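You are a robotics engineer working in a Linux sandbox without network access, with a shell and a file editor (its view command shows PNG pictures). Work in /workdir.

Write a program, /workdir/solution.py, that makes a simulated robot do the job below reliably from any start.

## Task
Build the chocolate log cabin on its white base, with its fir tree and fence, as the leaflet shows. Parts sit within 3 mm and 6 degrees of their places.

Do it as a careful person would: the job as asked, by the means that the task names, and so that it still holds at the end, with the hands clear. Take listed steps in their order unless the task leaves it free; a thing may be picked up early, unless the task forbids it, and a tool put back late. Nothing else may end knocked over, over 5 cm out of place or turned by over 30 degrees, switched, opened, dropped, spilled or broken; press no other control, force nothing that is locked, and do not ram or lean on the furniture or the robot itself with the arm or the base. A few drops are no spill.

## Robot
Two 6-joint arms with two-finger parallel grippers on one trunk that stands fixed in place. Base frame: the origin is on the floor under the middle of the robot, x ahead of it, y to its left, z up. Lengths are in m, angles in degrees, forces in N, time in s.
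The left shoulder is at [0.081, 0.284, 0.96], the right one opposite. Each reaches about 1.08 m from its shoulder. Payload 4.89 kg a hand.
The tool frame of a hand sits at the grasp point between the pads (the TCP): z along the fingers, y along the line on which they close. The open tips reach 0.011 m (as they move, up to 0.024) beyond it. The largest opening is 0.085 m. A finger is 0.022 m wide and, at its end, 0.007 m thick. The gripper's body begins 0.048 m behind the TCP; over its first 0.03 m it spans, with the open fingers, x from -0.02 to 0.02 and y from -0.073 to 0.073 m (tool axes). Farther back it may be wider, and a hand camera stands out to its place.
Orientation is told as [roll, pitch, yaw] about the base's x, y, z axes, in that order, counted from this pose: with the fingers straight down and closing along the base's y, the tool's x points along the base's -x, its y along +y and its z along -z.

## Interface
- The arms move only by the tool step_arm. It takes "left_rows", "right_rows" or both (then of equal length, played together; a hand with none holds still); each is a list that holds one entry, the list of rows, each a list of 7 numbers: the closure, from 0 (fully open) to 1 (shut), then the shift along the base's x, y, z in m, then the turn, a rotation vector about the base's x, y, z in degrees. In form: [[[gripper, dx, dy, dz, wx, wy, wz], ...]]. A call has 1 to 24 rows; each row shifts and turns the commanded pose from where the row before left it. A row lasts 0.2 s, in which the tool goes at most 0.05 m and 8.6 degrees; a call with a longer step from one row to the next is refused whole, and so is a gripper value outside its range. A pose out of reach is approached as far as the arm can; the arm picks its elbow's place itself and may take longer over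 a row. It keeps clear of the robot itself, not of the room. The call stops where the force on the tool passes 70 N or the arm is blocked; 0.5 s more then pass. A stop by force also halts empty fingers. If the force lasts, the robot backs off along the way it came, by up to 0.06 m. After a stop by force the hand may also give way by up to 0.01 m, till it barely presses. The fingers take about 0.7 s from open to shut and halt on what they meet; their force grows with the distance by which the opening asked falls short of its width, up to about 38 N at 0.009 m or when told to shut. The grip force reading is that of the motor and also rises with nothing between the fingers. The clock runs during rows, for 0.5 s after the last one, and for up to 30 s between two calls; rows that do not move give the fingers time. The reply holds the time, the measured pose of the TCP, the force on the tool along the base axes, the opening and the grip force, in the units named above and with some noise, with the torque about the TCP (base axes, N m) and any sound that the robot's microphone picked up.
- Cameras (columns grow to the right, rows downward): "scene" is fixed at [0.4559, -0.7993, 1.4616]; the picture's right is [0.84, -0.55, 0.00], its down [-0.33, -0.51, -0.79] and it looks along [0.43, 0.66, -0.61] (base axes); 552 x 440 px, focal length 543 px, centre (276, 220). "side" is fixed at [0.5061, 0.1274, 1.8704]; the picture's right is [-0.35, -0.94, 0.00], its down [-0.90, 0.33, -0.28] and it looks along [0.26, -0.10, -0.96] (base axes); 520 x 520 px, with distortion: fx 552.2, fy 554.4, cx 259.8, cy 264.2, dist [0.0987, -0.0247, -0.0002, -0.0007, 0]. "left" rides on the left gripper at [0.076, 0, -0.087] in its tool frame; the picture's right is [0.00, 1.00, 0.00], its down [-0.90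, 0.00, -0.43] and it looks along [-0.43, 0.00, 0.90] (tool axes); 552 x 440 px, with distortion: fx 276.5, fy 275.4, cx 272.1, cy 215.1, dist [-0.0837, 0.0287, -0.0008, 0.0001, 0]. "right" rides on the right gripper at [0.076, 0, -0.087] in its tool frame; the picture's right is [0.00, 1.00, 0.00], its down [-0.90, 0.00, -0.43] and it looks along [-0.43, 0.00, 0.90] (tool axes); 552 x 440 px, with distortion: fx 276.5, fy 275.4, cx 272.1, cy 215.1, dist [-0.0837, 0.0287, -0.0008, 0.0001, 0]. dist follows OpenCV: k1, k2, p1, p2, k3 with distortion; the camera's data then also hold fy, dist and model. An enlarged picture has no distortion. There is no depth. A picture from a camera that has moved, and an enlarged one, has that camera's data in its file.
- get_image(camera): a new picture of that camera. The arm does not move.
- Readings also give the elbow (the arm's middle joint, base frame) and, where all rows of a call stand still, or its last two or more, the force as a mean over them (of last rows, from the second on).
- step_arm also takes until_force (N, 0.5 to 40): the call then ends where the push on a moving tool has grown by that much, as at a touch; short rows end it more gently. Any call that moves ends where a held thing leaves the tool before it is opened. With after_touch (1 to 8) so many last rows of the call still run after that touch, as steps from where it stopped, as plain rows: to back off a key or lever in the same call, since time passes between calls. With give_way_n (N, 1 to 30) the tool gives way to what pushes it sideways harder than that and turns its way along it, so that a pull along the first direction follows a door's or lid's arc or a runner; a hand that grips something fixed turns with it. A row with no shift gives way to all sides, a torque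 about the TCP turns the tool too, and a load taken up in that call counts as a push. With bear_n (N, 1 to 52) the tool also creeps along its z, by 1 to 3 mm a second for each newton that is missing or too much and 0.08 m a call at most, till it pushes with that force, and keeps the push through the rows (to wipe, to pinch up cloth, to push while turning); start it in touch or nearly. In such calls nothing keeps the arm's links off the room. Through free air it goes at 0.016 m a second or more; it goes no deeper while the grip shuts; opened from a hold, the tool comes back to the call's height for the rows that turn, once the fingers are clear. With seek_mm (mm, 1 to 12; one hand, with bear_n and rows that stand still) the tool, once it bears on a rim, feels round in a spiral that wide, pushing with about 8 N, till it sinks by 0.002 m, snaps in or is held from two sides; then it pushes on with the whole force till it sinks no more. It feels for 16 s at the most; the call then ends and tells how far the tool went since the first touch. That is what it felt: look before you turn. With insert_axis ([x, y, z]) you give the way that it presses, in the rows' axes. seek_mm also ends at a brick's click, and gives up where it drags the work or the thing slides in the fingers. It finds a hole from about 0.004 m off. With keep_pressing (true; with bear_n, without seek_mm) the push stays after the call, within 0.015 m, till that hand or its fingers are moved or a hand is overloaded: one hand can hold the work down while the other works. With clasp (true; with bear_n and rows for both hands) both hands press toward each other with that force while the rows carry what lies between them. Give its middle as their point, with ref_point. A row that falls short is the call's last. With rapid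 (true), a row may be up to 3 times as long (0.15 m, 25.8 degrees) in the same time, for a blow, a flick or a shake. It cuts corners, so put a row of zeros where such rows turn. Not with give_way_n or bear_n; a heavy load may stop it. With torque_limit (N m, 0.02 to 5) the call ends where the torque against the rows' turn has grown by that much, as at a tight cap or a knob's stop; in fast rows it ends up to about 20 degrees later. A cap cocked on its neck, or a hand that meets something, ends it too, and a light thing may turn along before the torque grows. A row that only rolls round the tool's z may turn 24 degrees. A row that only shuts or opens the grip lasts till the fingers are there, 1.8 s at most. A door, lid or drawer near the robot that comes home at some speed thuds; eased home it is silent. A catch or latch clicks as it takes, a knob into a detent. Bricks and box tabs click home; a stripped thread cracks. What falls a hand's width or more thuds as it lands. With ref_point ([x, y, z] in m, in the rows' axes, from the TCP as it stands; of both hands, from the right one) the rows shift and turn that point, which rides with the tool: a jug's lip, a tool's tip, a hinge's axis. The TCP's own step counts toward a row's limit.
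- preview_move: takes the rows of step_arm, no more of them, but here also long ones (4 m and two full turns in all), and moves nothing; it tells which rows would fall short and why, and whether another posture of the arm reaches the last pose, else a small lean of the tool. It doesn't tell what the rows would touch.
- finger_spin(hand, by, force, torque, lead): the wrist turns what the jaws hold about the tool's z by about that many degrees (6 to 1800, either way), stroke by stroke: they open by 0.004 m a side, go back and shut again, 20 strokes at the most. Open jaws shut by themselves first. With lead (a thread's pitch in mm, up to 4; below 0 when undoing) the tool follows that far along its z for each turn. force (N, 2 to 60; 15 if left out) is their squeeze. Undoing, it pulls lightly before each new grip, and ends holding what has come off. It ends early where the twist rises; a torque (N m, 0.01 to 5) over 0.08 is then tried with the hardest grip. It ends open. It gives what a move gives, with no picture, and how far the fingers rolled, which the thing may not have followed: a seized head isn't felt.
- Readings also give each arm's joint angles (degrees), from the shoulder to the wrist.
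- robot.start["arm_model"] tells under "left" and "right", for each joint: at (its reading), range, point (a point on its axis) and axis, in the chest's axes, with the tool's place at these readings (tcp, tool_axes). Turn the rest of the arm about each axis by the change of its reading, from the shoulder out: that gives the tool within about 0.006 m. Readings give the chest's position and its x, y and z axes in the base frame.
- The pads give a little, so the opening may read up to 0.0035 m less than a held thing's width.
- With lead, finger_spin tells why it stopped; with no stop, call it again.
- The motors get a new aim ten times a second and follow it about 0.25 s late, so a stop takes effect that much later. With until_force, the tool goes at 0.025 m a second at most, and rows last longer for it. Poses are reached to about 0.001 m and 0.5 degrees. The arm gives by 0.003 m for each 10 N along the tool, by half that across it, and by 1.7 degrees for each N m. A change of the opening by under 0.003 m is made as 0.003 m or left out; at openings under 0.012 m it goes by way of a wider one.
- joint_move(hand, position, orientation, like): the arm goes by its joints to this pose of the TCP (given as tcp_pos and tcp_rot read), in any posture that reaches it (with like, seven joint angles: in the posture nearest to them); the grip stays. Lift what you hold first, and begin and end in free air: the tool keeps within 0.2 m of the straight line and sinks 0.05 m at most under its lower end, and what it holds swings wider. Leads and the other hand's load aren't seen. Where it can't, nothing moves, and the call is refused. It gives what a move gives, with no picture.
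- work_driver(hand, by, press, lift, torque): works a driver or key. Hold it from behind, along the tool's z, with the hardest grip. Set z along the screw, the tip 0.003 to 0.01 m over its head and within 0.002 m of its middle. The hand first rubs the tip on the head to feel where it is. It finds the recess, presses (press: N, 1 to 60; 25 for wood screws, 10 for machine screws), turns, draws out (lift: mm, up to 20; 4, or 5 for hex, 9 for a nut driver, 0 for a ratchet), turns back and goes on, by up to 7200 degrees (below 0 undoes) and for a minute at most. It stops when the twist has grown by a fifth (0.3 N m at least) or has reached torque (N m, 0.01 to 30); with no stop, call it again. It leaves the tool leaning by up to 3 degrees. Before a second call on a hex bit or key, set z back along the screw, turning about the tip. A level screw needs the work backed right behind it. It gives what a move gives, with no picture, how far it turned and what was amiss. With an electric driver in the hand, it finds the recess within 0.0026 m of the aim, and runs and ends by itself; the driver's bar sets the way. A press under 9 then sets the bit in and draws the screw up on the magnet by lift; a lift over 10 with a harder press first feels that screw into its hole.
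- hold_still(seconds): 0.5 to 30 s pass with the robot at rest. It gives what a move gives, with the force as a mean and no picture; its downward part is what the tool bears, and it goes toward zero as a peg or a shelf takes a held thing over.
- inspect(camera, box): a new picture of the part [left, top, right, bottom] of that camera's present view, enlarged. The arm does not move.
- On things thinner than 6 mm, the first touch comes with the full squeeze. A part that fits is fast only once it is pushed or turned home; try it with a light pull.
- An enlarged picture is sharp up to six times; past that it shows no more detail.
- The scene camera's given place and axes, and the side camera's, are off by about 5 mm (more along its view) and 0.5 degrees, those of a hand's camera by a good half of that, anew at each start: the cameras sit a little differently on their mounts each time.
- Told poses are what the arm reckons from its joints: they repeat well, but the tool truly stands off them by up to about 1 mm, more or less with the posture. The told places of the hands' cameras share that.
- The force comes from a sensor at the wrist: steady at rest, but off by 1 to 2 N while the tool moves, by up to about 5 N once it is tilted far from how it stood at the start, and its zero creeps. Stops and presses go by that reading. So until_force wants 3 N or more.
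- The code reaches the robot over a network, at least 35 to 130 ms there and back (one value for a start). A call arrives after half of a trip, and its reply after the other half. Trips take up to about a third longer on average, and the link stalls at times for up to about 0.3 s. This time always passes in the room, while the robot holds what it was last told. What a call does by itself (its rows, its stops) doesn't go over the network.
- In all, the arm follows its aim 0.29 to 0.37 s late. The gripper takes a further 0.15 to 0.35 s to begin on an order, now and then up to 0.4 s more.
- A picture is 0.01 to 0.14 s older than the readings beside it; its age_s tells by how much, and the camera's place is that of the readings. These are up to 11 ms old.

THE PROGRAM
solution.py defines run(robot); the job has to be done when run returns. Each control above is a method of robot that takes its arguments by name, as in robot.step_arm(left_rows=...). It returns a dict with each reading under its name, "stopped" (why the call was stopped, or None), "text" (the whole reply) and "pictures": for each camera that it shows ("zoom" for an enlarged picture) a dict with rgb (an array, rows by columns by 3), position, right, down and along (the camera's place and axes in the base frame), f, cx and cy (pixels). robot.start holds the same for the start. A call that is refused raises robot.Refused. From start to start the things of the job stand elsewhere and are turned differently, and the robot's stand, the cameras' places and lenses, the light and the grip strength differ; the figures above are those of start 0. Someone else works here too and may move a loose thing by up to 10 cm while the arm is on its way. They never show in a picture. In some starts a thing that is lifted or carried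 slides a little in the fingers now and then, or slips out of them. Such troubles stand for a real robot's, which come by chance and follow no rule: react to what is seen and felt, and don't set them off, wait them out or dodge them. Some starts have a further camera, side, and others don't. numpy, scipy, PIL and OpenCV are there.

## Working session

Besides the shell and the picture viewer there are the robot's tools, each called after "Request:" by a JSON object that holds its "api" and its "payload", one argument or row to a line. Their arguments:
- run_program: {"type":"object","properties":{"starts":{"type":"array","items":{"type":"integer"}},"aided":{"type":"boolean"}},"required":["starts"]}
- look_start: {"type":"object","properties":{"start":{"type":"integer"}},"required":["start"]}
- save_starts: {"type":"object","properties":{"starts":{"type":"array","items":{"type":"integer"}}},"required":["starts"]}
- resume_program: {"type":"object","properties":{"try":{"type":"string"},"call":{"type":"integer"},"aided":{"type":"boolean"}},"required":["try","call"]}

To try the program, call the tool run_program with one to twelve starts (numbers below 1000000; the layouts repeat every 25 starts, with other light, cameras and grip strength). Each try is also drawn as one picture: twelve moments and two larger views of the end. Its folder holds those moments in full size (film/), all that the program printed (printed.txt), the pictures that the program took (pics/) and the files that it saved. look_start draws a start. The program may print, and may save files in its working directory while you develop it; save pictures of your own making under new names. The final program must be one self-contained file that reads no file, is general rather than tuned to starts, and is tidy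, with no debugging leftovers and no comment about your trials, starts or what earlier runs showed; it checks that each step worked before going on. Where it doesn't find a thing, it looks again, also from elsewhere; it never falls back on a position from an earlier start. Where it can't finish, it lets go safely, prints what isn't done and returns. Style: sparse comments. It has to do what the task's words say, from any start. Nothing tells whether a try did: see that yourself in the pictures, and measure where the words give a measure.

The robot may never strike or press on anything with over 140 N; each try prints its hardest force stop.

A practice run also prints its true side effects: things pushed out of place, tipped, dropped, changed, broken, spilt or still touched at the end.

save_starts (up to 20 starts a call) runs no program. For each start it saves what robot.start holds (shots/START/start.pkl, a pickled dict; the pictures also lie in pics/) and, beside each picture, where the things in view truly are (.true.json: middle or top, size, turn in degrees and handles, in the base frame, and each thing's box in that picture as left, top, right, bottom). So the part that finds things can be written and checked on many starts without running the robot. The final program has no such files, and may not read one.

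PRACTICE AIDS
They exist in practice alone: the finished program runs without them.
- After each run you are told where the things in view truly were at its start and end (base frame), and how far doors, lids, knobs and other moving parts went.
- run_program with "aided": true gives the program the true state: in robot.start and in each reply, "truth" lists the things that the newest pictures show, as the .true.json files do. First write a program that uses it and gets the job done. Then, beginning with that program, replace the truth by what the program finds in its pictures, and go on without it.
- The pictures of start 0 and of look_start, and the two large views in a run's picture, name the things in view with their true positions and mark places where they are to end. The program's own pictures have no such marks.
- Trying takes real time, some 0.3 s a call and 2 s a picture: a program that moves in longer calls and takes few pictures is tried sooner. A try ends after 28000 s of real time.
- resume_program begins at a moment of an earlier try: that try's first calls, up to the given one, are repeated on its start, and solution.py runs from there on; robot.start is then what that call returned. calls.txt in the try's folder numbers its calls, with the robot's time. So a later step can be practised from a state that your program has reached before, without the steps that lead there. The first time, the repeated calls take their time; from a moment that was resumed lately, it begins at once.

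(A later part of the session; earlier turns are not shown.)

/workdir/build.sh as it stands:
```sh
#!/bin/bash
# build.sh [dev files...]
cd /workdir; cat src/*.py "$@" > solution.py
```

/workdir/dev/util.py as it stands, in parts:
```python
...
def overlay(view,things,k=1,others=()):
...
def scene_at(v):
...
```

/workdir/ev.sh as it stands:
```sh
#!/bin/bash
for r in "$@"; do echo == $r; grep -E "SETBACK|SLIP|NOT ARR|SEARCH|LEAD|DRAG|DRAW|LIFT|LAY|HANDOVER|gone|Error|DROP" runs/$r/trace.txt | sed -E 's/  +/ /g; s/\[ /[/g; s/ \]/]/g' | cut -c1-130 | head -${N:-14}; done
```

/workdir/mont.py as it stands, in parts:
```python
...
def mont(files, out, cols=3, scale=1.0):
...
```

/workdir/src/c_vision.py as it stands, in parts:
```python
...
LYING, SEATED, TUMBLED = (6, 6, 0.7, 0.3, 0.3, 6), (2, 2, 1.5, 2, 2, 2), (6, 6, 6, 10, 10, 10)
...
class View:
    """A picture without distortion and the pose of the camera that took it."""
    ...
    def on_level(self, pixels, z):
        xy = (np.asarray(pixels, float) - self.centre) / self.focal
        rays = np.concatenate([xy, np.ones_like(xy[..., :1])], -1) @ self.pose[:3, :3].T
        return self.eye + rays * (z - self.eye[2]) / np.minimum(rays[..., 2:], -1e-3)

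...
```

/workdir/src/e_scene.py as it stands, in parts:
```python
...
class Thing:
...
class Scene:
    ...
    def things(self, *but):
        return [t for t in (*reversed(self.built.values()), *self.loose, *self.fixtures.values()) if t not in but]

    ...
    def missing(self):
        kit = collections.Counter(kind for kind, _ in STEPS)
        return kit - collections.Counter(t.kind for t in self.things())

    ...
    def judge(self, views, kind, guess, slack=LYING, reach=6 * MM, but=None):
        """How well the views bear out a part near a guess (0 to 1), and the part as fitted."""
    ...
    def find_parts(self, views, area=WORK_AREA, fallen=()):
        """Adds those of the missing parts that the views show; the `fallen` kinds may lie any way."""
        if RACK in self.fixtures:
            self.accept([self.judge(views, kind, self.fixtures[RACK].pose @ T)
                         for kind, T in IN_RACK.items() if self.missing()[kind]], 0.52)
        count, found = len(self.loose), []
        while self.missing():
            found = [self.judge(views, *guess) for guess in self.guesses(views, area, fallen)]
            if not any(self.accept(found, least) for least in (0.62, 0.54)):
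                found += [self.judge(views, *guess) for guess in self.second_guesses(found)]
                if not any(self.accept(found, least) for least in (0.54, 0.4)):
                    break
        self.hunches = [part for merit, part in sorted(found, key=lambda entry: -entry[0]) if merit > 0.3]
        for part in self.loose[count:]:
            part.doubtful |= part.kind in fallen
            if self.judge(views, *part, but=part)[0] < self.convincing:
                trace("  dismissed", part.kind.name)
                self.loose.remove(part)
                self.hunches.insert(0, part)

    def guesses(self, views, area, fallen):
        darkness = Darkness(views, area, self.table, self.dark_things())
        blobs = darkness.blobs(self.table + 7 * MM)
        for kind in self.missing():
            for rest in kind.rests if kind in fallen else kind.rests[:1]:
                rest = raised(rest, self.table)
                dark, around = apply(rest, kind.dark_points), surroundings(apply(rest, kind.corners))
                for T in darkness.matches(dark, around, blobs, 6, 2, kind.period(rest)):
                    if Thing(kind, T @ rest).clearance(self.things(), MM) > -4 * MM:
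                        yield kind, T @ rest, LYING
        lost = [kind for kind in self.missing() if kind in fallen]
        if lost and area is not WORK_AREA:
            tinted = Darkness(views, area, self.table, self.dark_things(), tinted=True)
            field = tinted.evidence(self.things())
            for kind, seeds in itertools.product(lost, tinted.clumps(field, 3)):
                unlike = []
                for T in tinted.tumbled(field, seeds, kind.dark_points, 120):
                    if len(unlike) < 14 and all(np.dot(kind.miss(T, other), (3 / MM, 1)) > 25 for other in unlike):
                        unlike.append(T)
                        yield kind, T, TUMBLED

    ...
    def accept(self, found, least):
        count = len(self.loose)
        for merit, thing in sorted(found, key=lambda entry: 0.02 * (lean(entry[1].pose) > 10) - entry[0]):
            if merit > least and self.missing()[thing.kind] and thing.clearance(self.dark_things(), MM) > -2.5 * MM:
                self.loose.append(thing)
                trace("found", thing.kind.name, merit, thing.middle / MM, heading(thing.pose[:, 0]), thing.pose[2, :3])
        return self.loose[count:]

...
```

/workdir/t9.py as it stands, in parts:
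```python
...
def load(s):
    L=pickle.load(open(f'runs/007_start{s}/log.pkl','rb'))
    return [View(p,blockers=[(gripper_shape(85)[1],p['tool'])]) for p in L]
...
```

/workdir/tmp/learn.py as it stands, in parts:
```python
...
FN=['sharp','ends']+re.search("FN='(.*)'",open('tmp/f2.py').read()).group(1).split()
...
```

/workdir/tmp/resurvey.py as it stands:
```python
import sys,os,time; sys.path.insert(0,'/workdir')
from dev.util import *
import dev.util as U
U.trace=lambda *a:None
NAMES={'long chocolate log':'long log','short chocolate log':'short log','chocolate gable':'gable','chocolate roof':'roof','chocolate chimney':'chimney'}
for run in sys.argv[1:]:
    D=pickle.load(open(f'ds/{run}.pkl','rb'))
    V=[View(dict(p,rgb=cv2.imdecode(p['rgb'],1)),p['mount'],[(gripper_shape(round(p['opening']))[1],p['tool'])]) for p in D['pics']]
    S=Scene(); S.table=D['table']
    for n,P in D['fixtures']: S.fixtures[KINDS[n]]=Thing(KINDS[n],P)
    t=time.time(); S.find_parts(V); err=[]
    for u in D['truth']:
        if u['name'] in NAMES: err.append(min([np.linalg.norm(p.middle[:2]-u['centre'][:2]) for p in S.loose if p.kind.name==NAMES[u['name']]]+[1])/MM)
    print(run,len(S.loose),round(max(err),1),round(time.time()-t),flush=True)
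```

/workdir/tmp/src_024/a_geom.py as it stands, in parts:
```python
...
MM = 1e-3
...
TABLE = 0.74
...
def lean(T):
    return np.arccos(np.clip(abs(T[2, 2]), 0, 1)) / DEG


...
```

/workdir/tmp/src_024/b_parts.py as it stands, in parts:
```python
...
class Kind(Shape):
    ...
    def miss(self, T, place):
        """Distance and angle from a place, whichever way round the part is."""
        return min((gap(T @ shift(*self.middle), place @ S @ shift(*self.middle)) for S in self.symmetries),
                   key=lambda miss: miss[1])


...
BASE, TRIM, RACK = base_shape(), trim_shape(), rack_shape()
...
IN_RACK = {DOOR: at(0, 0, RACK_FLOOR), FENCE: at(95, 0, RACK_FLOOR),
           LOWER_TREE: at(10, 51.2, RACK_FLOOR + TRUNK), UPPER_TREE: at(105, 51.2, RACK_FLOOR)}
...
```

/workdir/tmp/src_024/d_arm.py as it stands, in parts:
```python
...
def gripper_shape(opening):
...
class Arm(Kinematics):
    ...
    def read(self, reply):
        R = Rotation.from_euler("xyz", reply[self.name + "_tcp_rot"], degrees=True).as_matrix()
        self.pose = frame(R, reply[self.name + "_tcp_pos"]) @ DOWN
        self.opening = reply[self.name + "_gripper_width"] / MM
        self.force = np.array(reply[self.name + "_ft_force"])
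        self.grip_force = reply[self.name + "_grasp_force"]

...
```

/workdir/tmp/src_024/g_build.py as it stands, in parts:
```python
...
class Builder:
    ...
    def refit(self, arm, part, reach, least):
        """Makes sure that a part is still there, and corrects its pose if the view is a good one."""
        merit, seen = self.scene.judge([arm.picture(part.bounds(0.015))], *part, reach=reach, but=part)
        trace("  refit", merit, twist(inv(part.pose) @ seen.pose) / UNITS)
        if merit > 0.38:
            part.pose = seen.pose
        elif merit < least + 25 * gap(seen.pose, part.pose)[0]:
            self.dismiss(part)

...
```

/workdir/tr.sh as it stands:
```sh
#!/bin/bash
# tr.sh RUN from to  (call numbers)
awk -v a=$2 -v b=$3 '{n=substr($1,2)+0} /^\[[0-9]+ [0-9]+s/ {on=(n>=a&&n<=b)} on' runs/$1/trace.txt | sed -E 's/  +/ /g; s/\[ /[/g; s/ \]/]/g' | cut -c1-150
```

```bash
cd /workdir && sed -i 's/        if merit > 0.38:/        if merit > 0.44:/' src/g_build.py && cat > tmp/refind.py <<'E'
import sys,os,time; sys.path.insert(0,'/workdir')
from dev.util import *
import dev.util as U
U.trace=lambda *a:None
from multiprocessing import Pool
if len(sys.argv)>1: exec(open(sys.argv[1]).read())
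def one(f):
    D=pickle.load(open(f,'rb')); out=[]
    V=[View(dict(p,rgb=cv2.imdecode(p['rgb'],1)),p['mount'],[(gripper_shape(round(p['opening']))[1],p['tool'])]) for p in D['pics']]
    spot=np.median([v.on_level(v.size/2,TABLE+.04) for v in V],0)[:2]; area=(spot-.18,spot+.18)
    class X: p=D['pics'][0]
    S=scene_at(X)
    want=[Thing(KINDS[r['kind']],r['pose']) for r in D['rec'] if r['lab']=='true']
    want=[t for t in want if S.missing()[t.kind] and not any(o.kind is t.kind and np.linalg.norm(o.middle-t.middle)<6*MM for o in S.things())]
    if not S.missing(): return []
    n=len(S.loose); t0=time.time(); S.find_parts(V,area,set(S.missing())); new=S.loose[n:]
    for t in want:
        m=[o for o in new if o.kind is t.kind and np.linalg.norm(o.middle-t.middle)<4*MM]
        out.append((f[4:-4],t.kind.name,'ok' if m else 'MISSED',round(lean(t.pose)),m and round(t.kind.miss(m[0].pose,t.pose)[1]),round(time.time()-t0))); new=[o for o in new if o not in m]
    for o in new:
        tr=min([(round(np.linalg.norm(o.middle-u['centre'])/MM),u['name']) for p in D['pics'] for u in p['truth'] if 'centre' in u])
        out.append((f[4:-4],o.kind.name,'EXTRA',round(S.judge(V,*o,but=o)[0],2),tr))
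    return out
if __name__=='__main__':
    with Pool(2) as p: R=sum(p.map(one,sorted(glob.glob('ds2/0*.pkl')),1),[])
    print(collections.Counter(r[2] for r in R),'tumbled ok',sum(r[2]=='ok' and 10<r[3]<170 for r in R),'slowest',max(r[5] for r in R if r[2]!='EXTRA'))
    for r in R:
        if r[2]!='ok' or r[4]>8: print(*r)
E
time OMP_NUM_THREADS=1 python tmp/refind.py
```

```text
Counter({'ok': 63, 'EXTRA': 12, 'MISSED': 12}) tumbled ok 24 slowest 97
013_start1_173 chimney EXTRA 0.52 (36, 'chocolate gable')
013_start4_31 long log EXTRA 0.64 (1, 'long chocolate log')
013_start9_194 door MISSED 83 [] 1
013_start9_202 door MISSED 87 [] 2
013_start9_210 door MISSED 82 [] 2
013_start9_218 door MISSED 90 [] 3
013_start9_226 door MISSED 78 [] 1
013_start9_234 door MISSED 87 [] 3
013_start9_242 door MISSED 85 [] 3
013_start9_250 door MISSED 87 [] 3
014_start17_164 door EXTRA 0.68 (3, 'chocolate door piece')
014_start1_32 long log EXTRA 0.62 (1, 'long chocolate log')
015_start11_139 roof ok 13 180 12
015_start3_117 door MISSED 82 [] 7
015_start3_117 door EXTRA 0.79 (1, 'chocolate door piece')
015_start3_145 roof ok 13 180 13
015_start6_140 door EXTRA 0.66 (1, 'chocolate door piece')
015_start6_155 door EXTRA 0.69 (1, 'chocolate door piece')
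015_start6_170 door EXTRA 0.68 (1, 'chocolate door piece')
015_start6_185 door EXTRA 0.69 (1, 'chocolate door piece')
017_start17_223 chimney MISSED 70 [] 7
018_start17_105 long log EXTRA 0.7 (2, 'long chocolate log')
018_start17_54 long log MISSED 89 [] 16
018_start2_145 upper tree half MISSED 10 [] 1
021_start31_54 short log ok 90 90 5
021_start40_42 long log EXTRA 0.57 (1, 'long chocolate log')
024_start74_68 short log EXTRA 0.51 (1, 'short chocolate log')
real	7m58.410s
user	15m6.012s
sys	0m5.647s
```

```bash
cd /workdir && ls ds | sed 's/.pkl//' | OMP_NUM_THREADS=1 xargs -P2 -n5 python tmp/resurvey.py > tmp/rs.log; awk '$2!=18 || $3>3' tmp/rs.log; wc -l tmp/rs.log
```

```text
013_start20 18 4.7 25
017_start13 18 3.2 17
017_start21 18 3.3 19
020_start43 18 4.2 18
54 tmp/rs.log
```

```bash
cd /workdir && cat > tmp/q.py <<'E'
import sys,os,time; sys.path.insert(0,'/workdir')
from dev.util import *
ims=[]
for f in '018_start17_54','018_start2_145','013_start1_173':
    D=pickle.load(open(f'ds2/{f}.pkl','rb'))
    V=[View(dict(p,rgb=cv2.imdecode(p['rgb'],1)),p['mount'],[(gripper_shape(round(p['opening']))[1],p['tool'])]) for p in D['pics']]
    spot=np.median([v.on_level(v.size/2,TABLE+.04) for v in V],0)[:2]; area=(spot-.18,spot+.18)
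    class X: p=D['pics'][0]
    S=scene_at(X); print(f,spot,[(k.name,n) for k,n in S.missing().items()])
    want=[Thing(KINDS[r['kind']],r['pose']) for r in D['rec'] if r['lab']=='true']
    want=[t for t in want if S.missing()[t.kind] and not any(o.kind is t.kind and np.linalg.norm(o.middle-t.middle)<6*MM for o in S.things())]
    for t in want: print(' want',t.kind.name,t.middle/MM,S.judge(V,*t,TUMBLED)[0])
    n=len(S.loose); S.find_parts(V,area,set(S.missing()))
    ims+=[cv2.resize(overlay(v,want+S.loose[n:]),(480,384)) for v in V[1:4]]
mont(ims,'tmp/a.png',3,1)
E
OMP_NUM_THREADS=1 python tmp/q.py
```

```text
018_start17_54 [0.79 0.02] [('long log', 1)]
 want long log [850.21 101.91 749.09] 0.6933981785579626
018_start2_145 [ 0.91 -0.34] [('upper tree half', 1)]
 want upper tree half [ 927.79 -349.67  788.04] 0.7697662785239285
found upper tree half 0.53 [ 930.05 -348.05  788.28] 113.79 [-0.17 -0.04  0.98]
  dismissed upper tree half
013_start1_173 [ 0.82 -0.08] [('chimney', 1), ('lower tree half', 1)]
found chimney 0.52 [873.98 -40.33 862.48] -99.25 [-0.19 -0.98  0.01]
```

View /workdir/tmp/a.png

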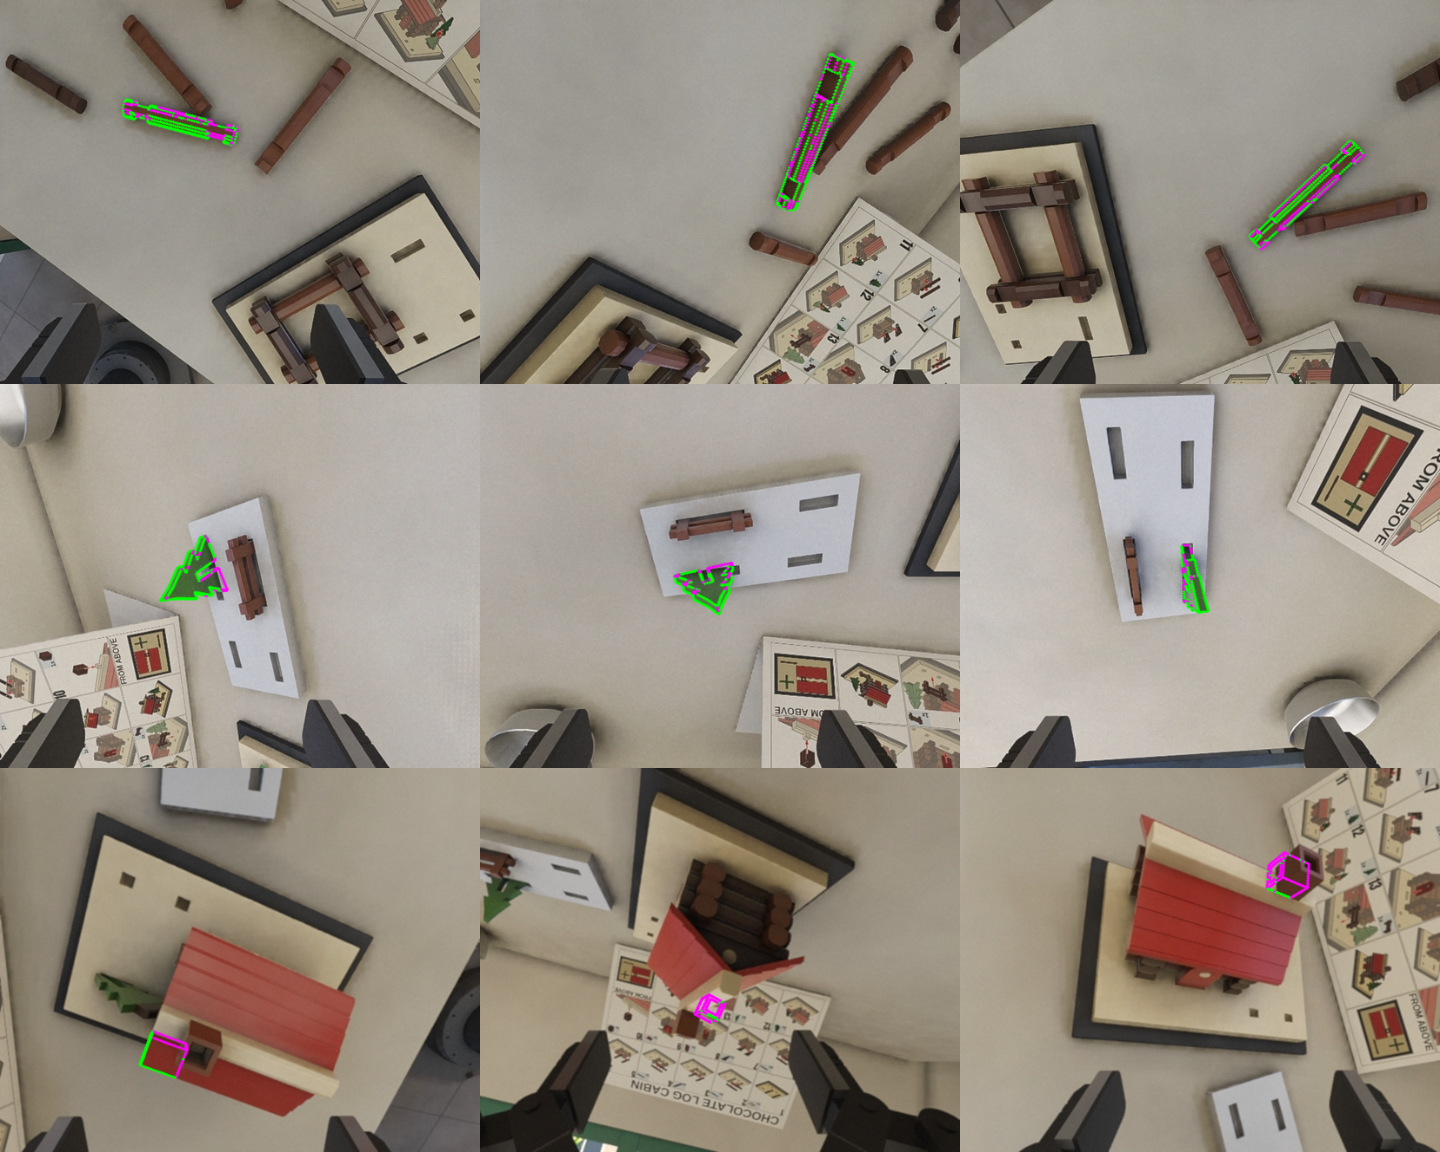

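```bash
cd /workdir && cat > tmp/e4.py <<'E'
import sys; sys.path.insert(0,'/workdir'); from dev.ed import *
sub('''        if RACK in self.fixtures:
            self.accept([self.judge(views, kind, self.fixtures[RACK].pose @ T)
                         for kind, T in IN_RACK.items() if self.missing()[kind]], 0.52)
''','''        self.accept([self.judge(views, *guess) for guess in self.racked()], 0.62)
''')
sub('''    def guesses(self, views, area, fallen):
''','''    def racked(self):
        rack = self.fixtures.get(RACK)
        return [(kind, rack.pose @ T) for kind, T in IN_RACK.items() if rack and self.missing()[kind]]

    def guesses(self, views, area, fallen):
        yield from self.racked()
''')
E
python tmp/e4.py; sed -i 's/S.find_parts(V,area,set(S.missing()))/S.note_ground(); S.revise(V,area,set(S.missing()))/' tmp/q.py; OMP_NUM_THREADS=1 python tmp/q.py | grep -v fixture; cat > tmp/q2.py <<'E'
exec(open('tmp/learn.py').read().split("if __name__=='__main__':\n    for j")[0])
ix={n:j for j,n in enumerate(FN)}
d=collections.defaultdict(list)
for r in pos: x=r['x']; d[r['kind']].append(.18*x[0]+.54*x[ix['softmin']]+.36*(x[ix['innertint']]-x[ix['ringC']]-x[ix['worstC']]))
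for k,v in d.items(): print(k,np.sort(v)[:6],np.median(v).round(2))
E
python tmp/q2.py; ./build.sh dev/hooks.py
```

```text
018_start17_54 [0.79 0.02] [('long log', 1)]
 want long log [850.21 101.91 749.09] 0.6933981785579626
found long log 0.69 [850.22 101.91 749.09] -71.44 [ 0.   -1.    0.02]
  sits 3 [0.44 0.45 0.91 0.27] 3 878 [-0.86  0.34 -0.74  1.06 -0.28  0.21]
018_start2_145 [ 0.91 -0.34] [('upper tree half', 1)]
 want upper tree half [ 927.79 -349.67  788.04] 0.7697662785239285
found upper tree half 0.77 [ 927.8  -349.66  788.03] 103.91 [-0.17  0.    0.99]
013_start1_173 [ 0.82 -0.08] [('chimney', 1), ('lower tree half', 1)]
  sits 14 [0.28 0.49 0.87 1.78] 5 820 [-4.95 -1.99 -0.26 -0.28 -0.05 -0.9 ]
chimney [0.47 0.72 0.75 0.76 0.77 0.77] 0.84
short log [0.52 0.54 0.54 0.56 0.56 0.57] 0.64
long log [0.56 0.57 0.58 0.58 0.59 0.59] 0.68
gable [0.56 0.57 0.57 0.57 0.57 0.57] 0.63
roof [0.61 0.61 0.64 0.66 0.67 0.68] 0.75
lower tree half [0.64 0.66 0.69 0.7  0.7  0.7 ] 0.7
fence [0.66 0.66 0.67 0.69 0.72 0.73] 0.74
upper tree half [0.66 0.68 0.69 0.71 0.73 0.74] 0.74
door [0.61 0.7  0.71 0.76 0.76 0.78] 0.78
```

Request:
{"api": "run_program", "payload": {
  "starts": [74,124,65,59,51,55,76,68],
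  "aided": true
}}

```text
start 74: the program ran to its end; ended at 986 s after 585 calls; force stops 0; side effects: cabin fir tip broken; picture: runs/025_start74/film.png
truly, at the start (base frame, m): showpiece base middle [0.753, 0.004, 0.76], turned -84.0 degrees; long chocolate log middle [0.641, 0.233, 0.749], turned -96.0 degrees; long chocolate log middle [0.693, 0.257, 0.749], turned -101.0 degrees; short chocolate log middle [0.921, 0.439, 0.749], turned 171.0 degrees; short chocolate log middle [0.728, 0.396, 0.749], turned -102.0 degrees; long chocolate log middle [0.762, 0.252, 0.749], turned -79.0 degrees; long chocolate log middle [0.981, 0.123, 0.749], turned 106.0 degrees; short chocolate log middle [0.775, 0.397, 0.749], turned -89.0 degrees; short chocolate log middle [0.832, 0.342, 0.749], turned -115.0 degrees; long chocolate log middle [0.803, 0.546, 0.749], turned 10.0 degrees; long chocolate log middle [0.904, 0.002, 0.749], turned 96.0 degrees; chocolate gable middle [0.893, 0.305, 0.763], turned -96.0 degrees; chocolate gable middle [1.043, 0.4, 0.763], turned -164.0 degrees; chocolate roof middle [0.722, -0.28, 0.772], turned 82.0 degrees; chocolate chimney middle [0.987, -0.169, 0.753], turned 6.0 degrees; chocolate door piece middle [0.835, -0.263, 0.773], turned -88.0 degrees
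truly, at the end (base frame, m): showpiece base middle [0.753, 0.004, 0.76], turned -84.0 degrees; long chocolate log middle [0.797, 0.041, 0.779], turned -84.0 degrees; long chocolate log middle [0.798, 0.041, 0.797], turned -84.0 degrees; short chocolate log middle [0.771, -0.007, 0.806], turned -174.0 degrees; short chocolate log middle [0.77, -0.007, 0.788], turned -174.0 degrees; long chocolate log middle [0.733, 0.035, 0.779], turned -84.0 degrees; long chocolate log middle [0.798, 0.041, 0.815], turned 96.0 degrees; short chocolate log middle [0.761, 0.083, 0.788], turned -174.0 degrees; short chocolate log middle [0.761, 0.083, 0.806], turned -174.0 degrees; long chocolate log middle [0.734, 0.034, 0.797], turned -84.0 degrees; long chocolate log middle [0.734, 0.035, 0.815], turned 96.0 degrees; chocolate gable middle [0.761, 0.083, 0.838], turned -174.0 degrees; chocolate gable middle [0.77, -0.008, 0.838], turned -174.0 degrees; chocolate roof middle [0.766, 0.037, 0.857], turned -84.0 degrees; chocolate chimney middle [0.769, 0.001, 0.891], turned 96.0 degrees; chocolate door piece middle [0.719, 0.033, 0.786], turned -82.0 degrees

start 124: the program ran to its end; ended at 718 s after 465 calls; force stops 0; side effects: none; picture: runs/025_start124/film.png
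truly, at the start (base frame, m): showpiece base middle [0.753, 0.004, 0.76], turned -84.0 degrees; long chocolate log middle [0.641, 0.234, 0.749], turned -96.0 degrees; long chocolate log middle [0.693, 0.257, 0.749], turned -101.0 degrees; short chocolate log middle [0.921, 0.439, 0.749], turned 171.0 degrees; short chocolate log middle [0.728, 0.397, 0.749], turned -102.0 degrees; long chocolate log middle [0.762, 0.252, 0.749], turned -79.0 degrees; long chocolate log middle [0.981, 0.123, 0.749], turned 106.0 degrees; short chocolate log middle [0.775, 0.397, 0.749], turned -89.0 degrees; short chocolate log middle [0.832, 0.342, 0.749], turned -115.0 degrees; long chocolate log middle [0.802, 0.546, 0.749], turned 10.0 degrees; long chocolate log middle [0.904, 0.002, 0.749], turned 96.0 degrees; chocolate gable middle [0.893, 0.305, 0.763], turned -96.0 degrees; chocolate gable middle [1.043, 0.401, 0.763], turned -164.0 degrees; chocolate roof middle [0.722, -0.28, 0.772], turned 82.0 degrees; chocolate chimney middle [0.987, -0.169, 0.753], turned 6.0 degrees; chocolate door piece middle [0.835, -0.262, 0.773], turned -88.0 degrees
truly, at the end (base frame, m): showpiece base middle [0.753, 0.004, 0.76], turned -84.0 degrees; long chocolate log middle [0.734, 0.034, 0.779], turned 96.0 degrees; long chocolate log middle [0.798, 0.041, 0.797], turned -84.0 degrees; short chocolate log middle [0.77, -0.007, 0.806], turned -174.0 degrees; short chocolate log middle [0.761, 0.083, 0.806], turned -174.0 degrees; long chocolate log middle [0.734, 0.035, 0.797], turned -84.0 degrees; long chocolate log middle [0.797, 0.041, 0.815], turned 96.0 degrees; short chocolate log middle [0.761, 0.083, 0.788], turned -174.0 degrees; short chocolate log middle [0.77, -0.007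, 0.788], turned -174.0 degrees; long chocolate log middle [0.798, 0.041, 0.779], turned -84.0 degrees; long chocolate log middle [0.734, 0.035, 0.815], turned 96.0 degrees; chocolate gable middle [0.76, 0.083, 0.838], turned -174.0 degrees; chocolate gable middle [0.77, -0.007, 0.838], turned -174.0 degrees; chocolate roof middle [0.765, 0.038, 0.857], turned -84.0 degrees; chocolate chimney middle [0.769, 0.002, 0.891], turned 96.0 degrees; chocolate door piece middle [0.719, 0.033, 0.786], turned -82.0 degrees

start 65: the program ran to its end; ended at 887 s after 514 calls; force stops 0; side effects: none; picture: runs/025_start65/film.png
truly, at the start (base frame, m): showpiece base middle [0.83, -0.121, 0.76], turned 23.0 degrees; long chocolate log middle [0.644, 0.132, 0.749], turned -100.0 degrees; long chocolate log middle [0.816, 0.358, 0.749], turned -113.0 degrees; short chocolate log middle [0.988, 0.108, 0.749], turned 67.0 degrees; short chocolate log middle [0.754, 0.372, 0.749], turned -86.0 degrees; long chocolate log middle [0.736, 0.137, 0.749], turned 48.0 degrees; long chocolate log middle [0.833, 0.168, 0.749], turned -90.0 degrees; short chocolate log middle [1.012, 0.247, 0.749], turned 95.0 degrees; short chocolate log middle [1.026, 0.396, 0.749], turned -10.0 degrees; long chocolate log middle [0.877, 0.109, 0.749], turned -98.0 degrees; long chocolate log middle [0.928, 0.103, 0.749], turned -95.0 degrees; chocolate gable middle [0.733, 0.247, 0.763], turned -15.0 degrees; chocolate gable middle [0.908, 0.283, 0.763], turned -89.0 degrees; chocolate roof middle [0.737, -0.427, 0.772], turned 94.0 degrees; chocolate chimney middle [0.785, -0.595, 0.753], turned -116.0 degrees; chocolate door piece middle [0.854, -0.354, 0.773],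 turned -73.0 degrees
truly, at the end (base frame, m): showpiece base middle [0.83, -0.121, 0.76], turned 23.0 degrees; long chocolate log middle [0.807, -0.149, 0.779], turned -157.0 degrees; long chocolate log middle [0.781, -0.09, 0.797], turned -157.0 degrees; short chocolate log middle [0.835, -0.101, 0.806], turned -67.0 degrees; short chocolate log middle [0.753, -0.137, 0.788], turned -68.0 degrees; long chocolate log middle [0.782, -0.09, 0.779], turned 23.0 degrees; long chocolate log middle [0.807, -0.148, 0.797], turned 24.0 degrees; short chocolate log middle [0.753, -0.138, 0.806], turned 113.0 degrees; short chocolate log middle [0.835, -0.102, 0.788], turned -67.0 degrees; long chocolate log middle [0.806, -0.149, 0.815], turned 23.0 degrees; long chocolate log middle [0.781, -0.09, 0.815], turned 23.0 degrees; chocolate gable middle [0.753, -0.138, 0.838], turned -66.0 degrees; chocolate gable middle [0.835, -0.102, 0.838], turned -67.0 degrees; chocolate roof middle [0.794, -0.119, 0.857], turned 24.0 degrees; chocolate chimney middle [0.827, -0.105, 0.891], turned -156.0 degrees; chocolate door piece middle [0.813, -0.163, 0.786], turned 24.0 degrees

start 59: the program ran to its end; ended at 1088 s after 631 calls; force stops 0; side effects: none; picture: runs/025_start59/film.png
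truly, at the start (base frame, m): showpiece base middle [0.845, -0.007, 0.76], turned 135.0 degrees; long chocolate log middle [0.66, 0.068, 0.749], turned 94.0 degrees; long chocolate log middle [0.759, 0.241, 0.749], turned -88.0 degrees; short chocolate log middle [1.028, 0.458, 0.749], turned -127.0 degrees; short chocolate log middle [0.857, 0.401, 0.749], turned -108.0 degrees; long chocolate log middle [0.683, 0.374, 0.749], turned -91.0 degrees; long chocolate log middle [0.829, 0.253, 0.749], turned -99.0 degrees; short chocolate log middle [0.749, 0.435, 0.749], turned -85.0 degrees; short chocolate log middle [0.642, 0.402, 0.749], turned 93.0 degrees; long chocolate log middle [0.908, 0.267, 0.749], turned -112.0 degrees; long chocolate log middle [1.04, 0.225, 0.749], turned 178.0 degrees; chocolate gable middle [0.656, 0.222, 0.763], turned -109.0 degrees; chocolate gable middle [1.052, 0.347, 0.763], turned 2.0 degrees; chocolate roof middle [0.705, -0.252, 0.772], turned -96.0 degrees; chocolate chimney middle [0.725, -0.353, 0.753], turned -79.0 degrees; chocolate door piece middle [0.848, -0.224, 0.773], turned -81.0 degrees
truly, at the end (base frame, m): showpiece base middle [0.819, -0.018, 0.76], turned 135.0 degrees; long chocolate log middle [0.853, -0.029, 0.779], turned -45.0 degrees; long chocolate log middle [0.808, -0.074, 0.779], turned -45.0 degrees; short chocolate log middle [0.798, -0.02, 0.806], turned -134.0 degrees; short chocolate log middle [0.862, -0.084, 0.806], turned -134.0 degrees; long chocolate log middle [0.852, -0.029, 0.815], turned 136.0 degrees; long chocolate log middle [0.853, -0.029, 0.797], turned -44.0 degrees; short chocolate log middle [0.798, -0.02, 0.788], turned 46.0 degrees; short chocolate log middle [0.862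, -0.083, 0.788], turned 46.0 degrees; long chocolate log middle [0.808, -0.074, 0.797], turned 136.0 degrees; long chocolate log middle [0.807, -0.075, 0.815], turned 136.0 degrees; chocolate gable middle [0.862, -0.083, 0.838], turned 46.0 degrees; chocolate gable middle [0.797, -0.021, 0.838], turned 45.0 degrees; chocolate roof middle [0.829, -0.052, 0.857], turned 136.0 degrees; chocolate chimney middle [0.804, -0.027, 0.892], turned 45.0 degrees; chocolate door piece middle [0.864, -0.019, 0.786], turned 136.0 degrees

start 51: the program ran to its end; ended at 755 s after 479 calls; force stops 0; side effects: none; picture: runs/025_start51/film.png
truly, at the start (base frame, m): showpiece base middle [0.852, -0.077, 0.76], turned -9.0 degrees; long chocolate log middle [0.646, 0.053, 0.749], turned 99.0 degrees; long chocolate log middle [0.698, 0.203, 0.749], turned -96.0 degrees; short chocolate log middle [0.64, 0.311, 0.749], turned -72.0 degrees; short chocolate log middle [0.698, 0.35, 0.749], turned -92.0 degrees; long chocolate log middle [0.754, 0.138, 0.749], turned -100.0 degrees; long chocolate log middle [0.903, 0.41, 0.749], turned -84.0 degrees; short chocolate log middle [0.768, 0.318, 0.749], turned -83.0 degrees; short chocolate log middle [0.82, 0.316, 0.749], turned -80.0 degrees; long chocolate log middle [0.86, 0.148, 0.749], turned 107.0 degrees; long chocolate log middle [0.934, 0.145, 0.749], turned 97.0 degrees; chocolate gable middle [0.977, 0.445, 0.763], turned 107.0 degrees; chocolate gable middle [1.014, 0.318, 0.763], turned -55.0 degrees; chocolate roof middle [0.707, -0.306, 0.772], turned -171.0 degrees; chocolate chimney middle [0.902, -0.457, 0.753], turned -173.0 degrees; chocolate door piece middle [0.851, -0.241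, 0.773], turned -83.0 degrees
truly, at the end (base frame, m): showpiece base middle [0.852, -0.077, 0.76], turned -9.0 degrees; long chocolate log middle [0.818, -0.088, 0.779], turned -9.0 degrees; long chocolate log middle [0.818, -0.088, 0.815], turned 172.0 degrees; short chocolate log middle [0.867, -0.063, 0.788], turned -99.0 degrees; short chocolate log middle [0.867, -0.063, 0.806], turned -98.0 degrees; long chocolate log middle [0.818, -0.088, 0.797], turned 172.0 degrees; long chocolate log middle [0.828, -0.024, 0.779], turned -8.0 degrees; short chocolate log middle [0.779, -0.05, 0.788], turned 81.0 degrees; short chocolate log middle [0.778, -0.05, 0.806], turned -98.0 degrees; long chocolate log middle [0.828, -0.025, 0.797], turned 172.0 degrees; long chocolate log middle [0.827, -0.025, 0.815], turned 171.0 degrees; chocolate gable middle [0.778, -0.05, 0.838], turned 82.0 degrees; chocolate gable middle [0.868, -0.063, 0.838], turned -98.0 degrees; chocolate roof middle [0.823, -0.057, 0.857], turned -8.0 degrees; chocolate chimney middle [0.859, -0.062, 0.891], turned 171.0 degrees; chocolate door piece middle [0.816, -0.102, 0.786], turned -9.0 degrees

start 55: the program ran to its end; ended at 1016 s after 595 calls; force stops 0; side effects: none; picture: runs/025_start55/film.png
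truly, at the start (base frame, m): showpiece base middle [0.829, -0.024, 0.76], turned -95.0 degrees; long chocolate log middle [0.673, 0.099, 0.749], turned 104.0 degrees; long chocolate log middle [0.727, 0.28, 0.749], turned -97.0 degrees; short chocolate log middle [0.672, 0.383, 0.749], turned 94.0 degrees; short chocolate log middle [0.658, 0.234, 0.749], turned -67.0 degrees; long chocolate log middle [0.782, 0.227, 0.749], turned -84.0 degrees; long chocolate log middle [0.904, 0.214, 0.749], turned -72.0 degrees; short chocolate log middle [0.822, 0.378, 0.749], turned -77.0 degrees; short chocolate log middle [0.683, 0.466, 0.749], turned 173.0 degrees; long chocolate log middle [1.031, 0.28, 0.749], turned 23.0 degrees; long chocolate log middle [0.948, 0.421, 0.749], turned 87.0 degrees; chocolate gable middle [0.882, 0.371, 0.763], turned 94.0 degrees; chocolate gable middle [0.986, 0.098, 0.763], turned -90.0 degrees; chocolate roof middle [0.732, -0.285, 0.772], turned 170.0 degrees; chocolate chimney middle [0.752, -0.454, 0.753], turned -175.0 degrees; chocolate door piece middle [0.932, -0.223, 0.773], turned -102.0 degrees
truly, at the end (base frame, m): showpiece base middle [0.829, -0.024, 0.76], turned -95.0 degrees; long chocolate log middle [0.88, 0.003, 0.779], turned -95.0 degrees; long chocolate log middle [0.816, 0.009, 0.797], turned -96.0 degrees; short chocolate log middle [0.852, 0.051, 0.788], turned -6.0 degrees; short chocolate log middle [0.852, 0.051, 0.806], turned -5.0 degrees; long chocolate log middle [0.816, 0.01, 0.779], turned -96.0 degrees; long chocolate log middle [0.88, 0.003, 0.797], turned -95.0 degrees; short chocolate log middle [0.843, -0.039, 0.806], turned -6.0 degrees; short chocolate log middle [0.844, -0.039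, 0.788], turned 174.0 degrees; long chocolate log middle [0.88, 0.003, 0.815], turned -95.0 degrees; long chocolate log middle [0.816, 0.008, 0.815], turned -95.0 degrees; chocolate gable middle [0.852, 0.051, 0.838], turned -5.0 degrees; chocolate gable middle [0.843, -0.039, 0.838], turned 174.0 degrees; chocolate roof middle [0.848, 0.006, 0.857], turned -96.0 degrees; chocolate chimney middle [0.844, -0.03, 0.891], turned 175.0 degrees; chocolate door piece middle [0.801, 0.01, 0.786], turned -95.0 degrees

start 76: the program ran to its end; ended at 791 s after 482 calls; force stops 0; side effects: none; picture: runs/025_start76/film.png
truly, at the start (base frame, m): showpiece base middle [0.852, -0.077, 0.76], turned -9.0 degrees; long chocolate log middle [0.646, 0.053, 0.749], turned 99.0 degrees; long chocolate log middle [0.698, 0.203, 0.749], turned -96.0 degrees; short chocolate log middle [0.64, 0.311, 0.749], turned -72.0 degrees; short chocolate log middle [0.698, 0.35, 0.749], turned -92.0 degrees; long chocolate log middle [0.754, 0.138, 0.749], turned -100.0 degrees; long chocolate log middle [0.903, 0.41, 0.749], turned -84.0 degrees; short chocolate log middle [0.768, 0.318, 0.749], turned -83.0 degrees; short chocolate log middle [0.82, 0.316, 0.749], turned -80.0 degrees; long chocolate log middle [0.86, 0.148, 0.749], turned 107.0 degrees; long chocolate log middle [0.934, 0.145, 0.749], turned 97.0 degrees; chocolate gable middle [0.977, 0.445, 0.763], turned 107.0 degrees; chocolate gable middle [1.014, 0.318, 0.763], turned -55.0 degrees; chocolate roof middle [0.707, -0.306, 0.772], turned -171.0 degrees; chocolate chimney middle [0.902, -0.457, 0.753], turned -173.0 degrees; chocolate door piece middle [0.851, -0.241, 0.773], turned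 -83.0 degrees
truly, at the end (base frame, m): showpiece base middle [0.852, -0.077, 0.76], turned -9.0 degrees; long chocolate log middle [0.818, -0.088, 0.779], turned -9.0 degrees; long chocolate log middle [0.818, -0.087, 0.815], turned 171.0 degrees; short chocolate log middle [0.868, -0.064, 0.788], turned -99.0 degrees; short chocolate log middle [0.868, -0.063, 0.806], turned -99.0 degrees; long chocolate log middle [0.827, -0.025, 0.779], turned -9.0 degrees; long chocolate log middle [0.819, -0.088, 0.797], turned -8.0 degrees; short chocolate log middle [0.779, -0.05, 0.788], turned 81.0 degrees; short chocolate log middle [0.779, -0.049, 0.806], turned -98.0 degrees; long chocolate log middle [0.828, -0.025, 0.797], turned 171.0 degrees; long chocolate log middle [0.829, -0.024, 0.815], turned 171.0 degrees; chocolate gable middle [0.779, -0.05, 0.838], turned 81.0 degrees; chocolate gable middle [0.868, -0.063, 0.838], turned -98.0 degrees; chocolate roof middle [0.823, -0.056, 0.857], turned -9.0 degrees; chocolate chimney middle [0.859, -0.062, 0.891], turned 171.0 degrees; chocolate door piece middle [0.816, -0.103, 0.786], turned -8.0 degrees

start 68: the program ran to its end; ended at 861 s after 504 calls; force stops 0; side effects: none; picture: runs/025_start68/film.png
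truly, at the start (base frame, m): showpiece base middle [0.858, -0.1, 0.76], turned -90.0 degrees; long chocolate log middle [0.701, 0.245, 0.749], turned 72.0 degrees; long chocolate log middle [0.766, 0.14, 0.749], turned -91.0 degrees; short chocolate log middle [0.707, -0.012, 0.749], turned 137.0 degrees; short chocolate log middle [0.801, 0.282, 0.749], turned -94.0 degrees; long chocolate log middle [0.827, 0.145, 0.749], turned -87.0 degrees; long chocolate log middle [0.993, 0.142, 0.749], turned -14.0 degrees; short chocolate log middle [0.806, 0.423, 0.749], turned 15.0 degrees; short chocolate log middle [0.877, 0.295, 0.749], turned -82.0 degrees; long chocolate log middle [0.879, 0.111, 0.749], turned -75.0 degrees; long chocolate log middle [1.091, 0.25, 0.749], turned 71.0 degrees; chocolate gable middle [0.966, 0.296, 0.763], turned 51.0 degrees; chocolate gable middle [0.994, 0.027, 0.763], turned -107.0 degrees; chocolate roof middle [0.766, -0.396, 0.772], turned 154.0 degrees; chocolate chimney middle [0.83, -0.641, 0.753], turned 173.0 degrees; chocolate door piece middle [0.943, -0.31, 0.773], turned -112.0 degrees
truly, at the end (base frame, m): showpiece base middle [0.858, -0.1, 0.76], turned -90.0 degrees; long chocolate log middle [0.906, -0.068, 0.779], turned 90.0 degrees; long chocolate log middle [0.842, -0.068, 0.779], turned -90.0 degrees; short chocolate log middle [0.874, -0.023, 0.788], turned -180.0 degrees; short chocolate log middle [0.874, -0.113, 0.806], turned 0.0 degrees; long chocolate log middle [0.906, -0.067, 0.797], turned -90.0 degrees; long chocolate log middle [0.842, -0.067, 0.815], turned -90.0 degrees; short chocolate log middle [0.874, -0.113, 0.788], turned 0.0 degrees; short chocolate log middle [0.874, -0.023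, 0.806], turned 0.0 degrees; long chocolate log middle [0.842, -0.068, 0.797], turned -90.0 degrees; long chocolate log middle [0.906, -0.068, 0.815], turned 90.0 degrees; chocolate gable middle [0.874, -0.023, 0.838], turned 0.0 degrees; chocolate gable middle [0.874, -0.113, 0.838], turned -180.0 degrees; chocolate roof middle [0.874, -0.068, 0.857], turned -90.0 degrees; chocolate chimney middle [0.874, -0.104, 0.891], turned 90.0 degrees; chocolate door piece middle [0.827, -0.068, 0.786], turned -88.0 degrees
```

```bash
cd /workdir && ./ev.sh 025_start74 025_start124 025_start65 025_start59 025_start51 025_start55 025_start76 025_start68; n=$(grep -m1 "MOVE lower" runs/025_start74/trace.txt | cut -c2-4); ./tr.sh 025_start74 $n 600 | grep -v fixture
```

```text
== 025_start74
[445 654s p137] SLIPPED [883.15 -321.38 908.2] 0.0 30.1
[445 654s p137] SETBACK [883.15 -321.38 908.2]
[467 725s p145] DRAW OUT upper tree half [-25. 43.3 0.] [-0.4 -0.15 1.85 0.1 0.2 0.16] [-0.6 -0.5 0.2]
[490 803s p153] DRAW OUT upper tree half [-38.3 32.14 0.] [0.45 -0.29 1.21 -0. 0. -0.14] [-0.3 -0.2 0.4]
[533 897s p167] HANDOVER [-0.16 -0.04 -0.17 -0.06 0.06 -0.1] 0.55 [-0.1 1.5 -2.4]
== 025_start124
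== 025_start65
== 025_start59
[87 178s p30] DRAGGED [-30.95 -16.35 0.] [9.9 3.7 0.1]
[300 521s p87] SETBACK [681.99 376.39 747.83]
[324 566s p94] SLIPPED [796.49 223.54 850.81] 0.0 22.6
[324 566s p94] SETBACK [796.49 223.54 850.81]
[580 997s p169] SLIPPED [862.34 -318.38 790.74] 0.0 23.2
[580 997s p169] SETBACK [862.34 -318.38 790.74]
== 025_start51
== 025_start55
[87 164s p35] SETBACK [673.2 98.96 748.61]
[351 580s p108] SLIPPED [721.9 374.67 893.1] 0.0 29.9
[351 580s p108] SETBACK [721.9 374.67 893.1]
[386 655s p120] HANDOVER [-0.47 -1.5 0.29 0.51 0.05 -0.21] 0.05 [1.4 -2. -1.2]
[392 672s p120] SLIPPED [720.88 225.02 797.28] 0.0 30.3
[392 672s p120] SETBACK [720.88 225.02 797.28]
== 025_start76
== 025_start68
[412 606s p129] sits 14 [0.63 0.63 1. 0.28] 1 141 [0.92 0.01 -0.01 -0.2 0.05 0.24]
[412 606s p129] MOVE lower tree half right 4.95 0 0.0 [886.37 -270.87 782.86] to [793.95 -67.75 771.92] [0. 0. 1.] 0.0 7.85
[415 610s p130] refit 0.84 [-1. 0.47 0.76 -0.06 0.08 0.31]
[416 613s p130] down [0.31 0.19 -0.36 -0.2 -0.01 0.47] [-0.1 -0.3 -0.1]
[417 613s p131] refit 0.86 [-0.04 0.08 0.21 0.03 0.17 -0.02]
[419 616s p131] shut 0.15 38.4 [-0.2 -0.4 0.2] [0.23 0. -0.35 -0. 0.16 -0.]
[422 621s p132] load 0.0 0.5 0.28 8.0
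[427 626s p133] above [-0.51 -0.56 8.9 -0.3 -0.04 0.11] [0.2 -0.3 -0.9]
[428 628s p133] touch [0.06 0.4 -0.6 0.1 -0.04 -0.29] [0. -0.3 2.9]
[433 632s p135] sits 15 [0.61 0.61 0.99 0.07] 1 109 [0.14 0.16 0.76 -0.15 0.4 -0.23]
[433 632s p135] MOVE upper tree half right 14.26 0 0.0 [890.66 -365.49 783.34] to [794.01 -67.24 771.86] [0. 0. 1.] 9.0 7.85
[437 643s p136] refit 0.81 [0.5 0.15 0.25 -0.13 -0.01 -0.19]
[438 646s p136] down [0.27 -0.28 -0.27 -0.19 -0. -0.1] [-0.6 -0.3 -0.3]
[439 646s p137] refit 0.86 [-0.45 -0.16 0.26 -0.01 0.08 -0.47]
[441 649s p137] shut 0.15 38.7 [-0.2 -0.2 -0.1] [-0.13 0. -0.21 0. -0.08 -0.]
[443 652s p137] STOPPED stopped in row 7 (right hand): the held thing left the tool; the commanded pose is now the measured one
[443 652s p137] TEXT heard: thud
[445 654s p137] SLIPPED [883.15 -321.38 908.2] 0.0 30.1
[445 654s p137] SETBACK [883.15 -321.38 908.2]
[457 673s p142] found upper tree half 0.71 [838.71 -201.51 749.2] 61.27 [-0.33 -0.93 -0.16]
[463 688s p145] study upper tree half [76.15] [838.9 -201.81 749.22] [-0.34 -0.93 -0.16]
[467 725s p145] DRAW OUT upper tree half [-25. 43.3 0.] [-0.4 -0.15 1.85 0.1 0.2 0.16] [-0.6 -0.5 0.2]
[468 729s p145] drawn [-24.67 42.06 -20.45] [0.7 -1.3 1.3]
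[480 751s p150] sits 16 [0.09 0.11 0.56 0.38] 5 1032 [-1.05 1.73 -0.69 0.59 -0.81 -1.52]
[480 751s p150] found upper tree half 0.72 [838.37 -193.04 747.59] 73.66 [-0.27 -0.96 -0.1]
[480 751s p150] sits 15 [0.48 0.49 0.87 0.25] 5 1113 [0.46 -0.03 -0.76 -0.29 -0.21 -0.02]
[486 764s p153] study upper tree half [76.74] [838.81 -193.12 747.34] [-0.27 -0.96 -0.1]
[490 803s p153] DRAW OUT upper tree half [-38.3 32.14 0.] [0.45 -0.29 1.21 -0. 0. -0.14] [-0.3 -0.2 0.4]
[491 807s p153] drawn [-39.16 32.2 -16.81] [0. -0.6 0.3]
[503 829s p158] sits 16 [0.08 0.11 0.56 0.21] 5 1012 [-0.49 1.61 0.03 0.77 -1.47 -2.53]
[503 829s p158] found upper tree half 0.77 [836.53 -187.97 742.72] -95.72 [-0. 1. -0.]
[503 829s p158] sits 15 [0.46 0.46 0.88 0.18] 5 1085 [0.4 -0.09 -0.58 -0.44 -0.21 0.16]
[509 843s p161] study upper tree half [78.38] [836.7 -188.23 742.81] [0.01 1. 0.]
[509 843s p161] MOVE upper tree half right 50.17 0 0.0 [836.7 -188.23 742.81] to [756.21 -142.1 854.57] [-0.21 0.69 0.69] 46.46 34.0
[512 858s p162] refit 0.7 [-0.26 -0.01 -0.13 0.01 -0.15 -0.07]
[513 861s p162] down [0.26 -0.03 0.57 -0.05 -0.07 -0.09] [-0.6 -0.4 -0.2]
[514 861s p163] refit 0.64 [-0.26 0.18 -0.46 -0.18 0.24 -0.14]
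[518 867s p163] shut -2.7 18.5 [-0.6 -0.2 -0.5] [-0.11 -0. -0.91 0. 0.15 0.]
[520 868s p164] load 15.0 0.51 0.21 31.3
[525 876s p166] pads 0.43 227 [-0.08 -2.17 1.51]
[525 876s p166] MEASURE 0.37 288 [-0.5 0. 0.23 -0.02 14.96 0.03]
[528 885s p167] load 0.5 0.48 0.3 31.3
[533 897s p167] HANDOVER [-0.16 -0.04 -0.17 -0.06 0.06 -0.1] 0.55 [-0.1 1.5 -2.4]
[539 911s p168] load 0.5 0.47 0.24 8.0
[544 916s p169] above [-0.83 -0.36 63.64 -0.2 0.4 -0.36] [-0.4 -0.9 0.4]
[545 920s p169] touch [0.54 -0.26 9.24 -0.3 -0.2 0.14] [-0.5 -0.5 0.7]
[549 923s p171] sits 16 [0.39 0.43 0.96 0.09] 1 96 [0.77 0.02 -0.15 0.02 0.22 -0.06]
[549 923s p171] MOVE fence right 6.97 0 0.0 [838.04 -358.55 764.05] to [708.44 -66.6 758.98] [0. 0. 1.] 0.0 5.7
[553 933s p172] refit 0.75 [-0.34 0.56 1.07 0.1 -0.03 -0.11]
[554 936s p172] down [0.53 -0.14 0.2 -0.33 -0.15 0.03] [-0.5 -0.3 0.]
[555 936s p173] refit 0.68 [-0.14 -0.13 -0.16 -0.06 0.04 -0.1]
[557 939s p173] shut 0.4 37.4 [-0.3 0. -0.3] [0.64 -0. 0.04 0. -0.11 -0.]
[560 944s p174] load 0.0 0.5 0.26 6.1
[565 949s p175] above [0.38 -0.39 9.82 -0.4 -0.21 -0.01] [-0.6 -0.2 -0.6]
[566 951s p175] touch [-0.29 0.78 0.14 0.1 0.19 -0.01] [-0.6 -0.3 -0.5]
[570 954s p177] sits 17 [0.63 0.64 0.98 0.25] 1 182 [0.18 0.62 0.59 -0.34 -0.16 -0.1]
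[583 980s p182] sits 17 [0.52 0.53 0.89 0.24] 4 987 [-0.09 0.58 -0.6 0.14 0.03 0.03]
[583 980s p182] sits 16 [0.35 0.37 0.92 0.22] 3 596 [-1.31 -0.31 -1.53 0.02 1.02 -1.06]
[583 980s p182] sits 15 [0.43 0.44 0.92 0.25] 2 372 [0.44 0.05 -1.03 -0.22 0.1 0.41]
[583 980s p182] sits 14 [0.54 0.55 0.95 0.31] 5 802 [0.76 -0.41 -0.32 0.13 0.15 0.98]
[583 980s p182] sits 13 [0.57 0.57 0.85 0.19] 5 1999 [0.32 -0.07 -0.45 0.07 0.04 0.15]
[583 980s p182] sits 12 [0.46 0.46 0.99 0.18] 2 273 [-0.49 -0.14 -0.83 -0.3 0.28 0.79]
[585 986s p182] END real 1493 cpu 160 peak MB 412
```

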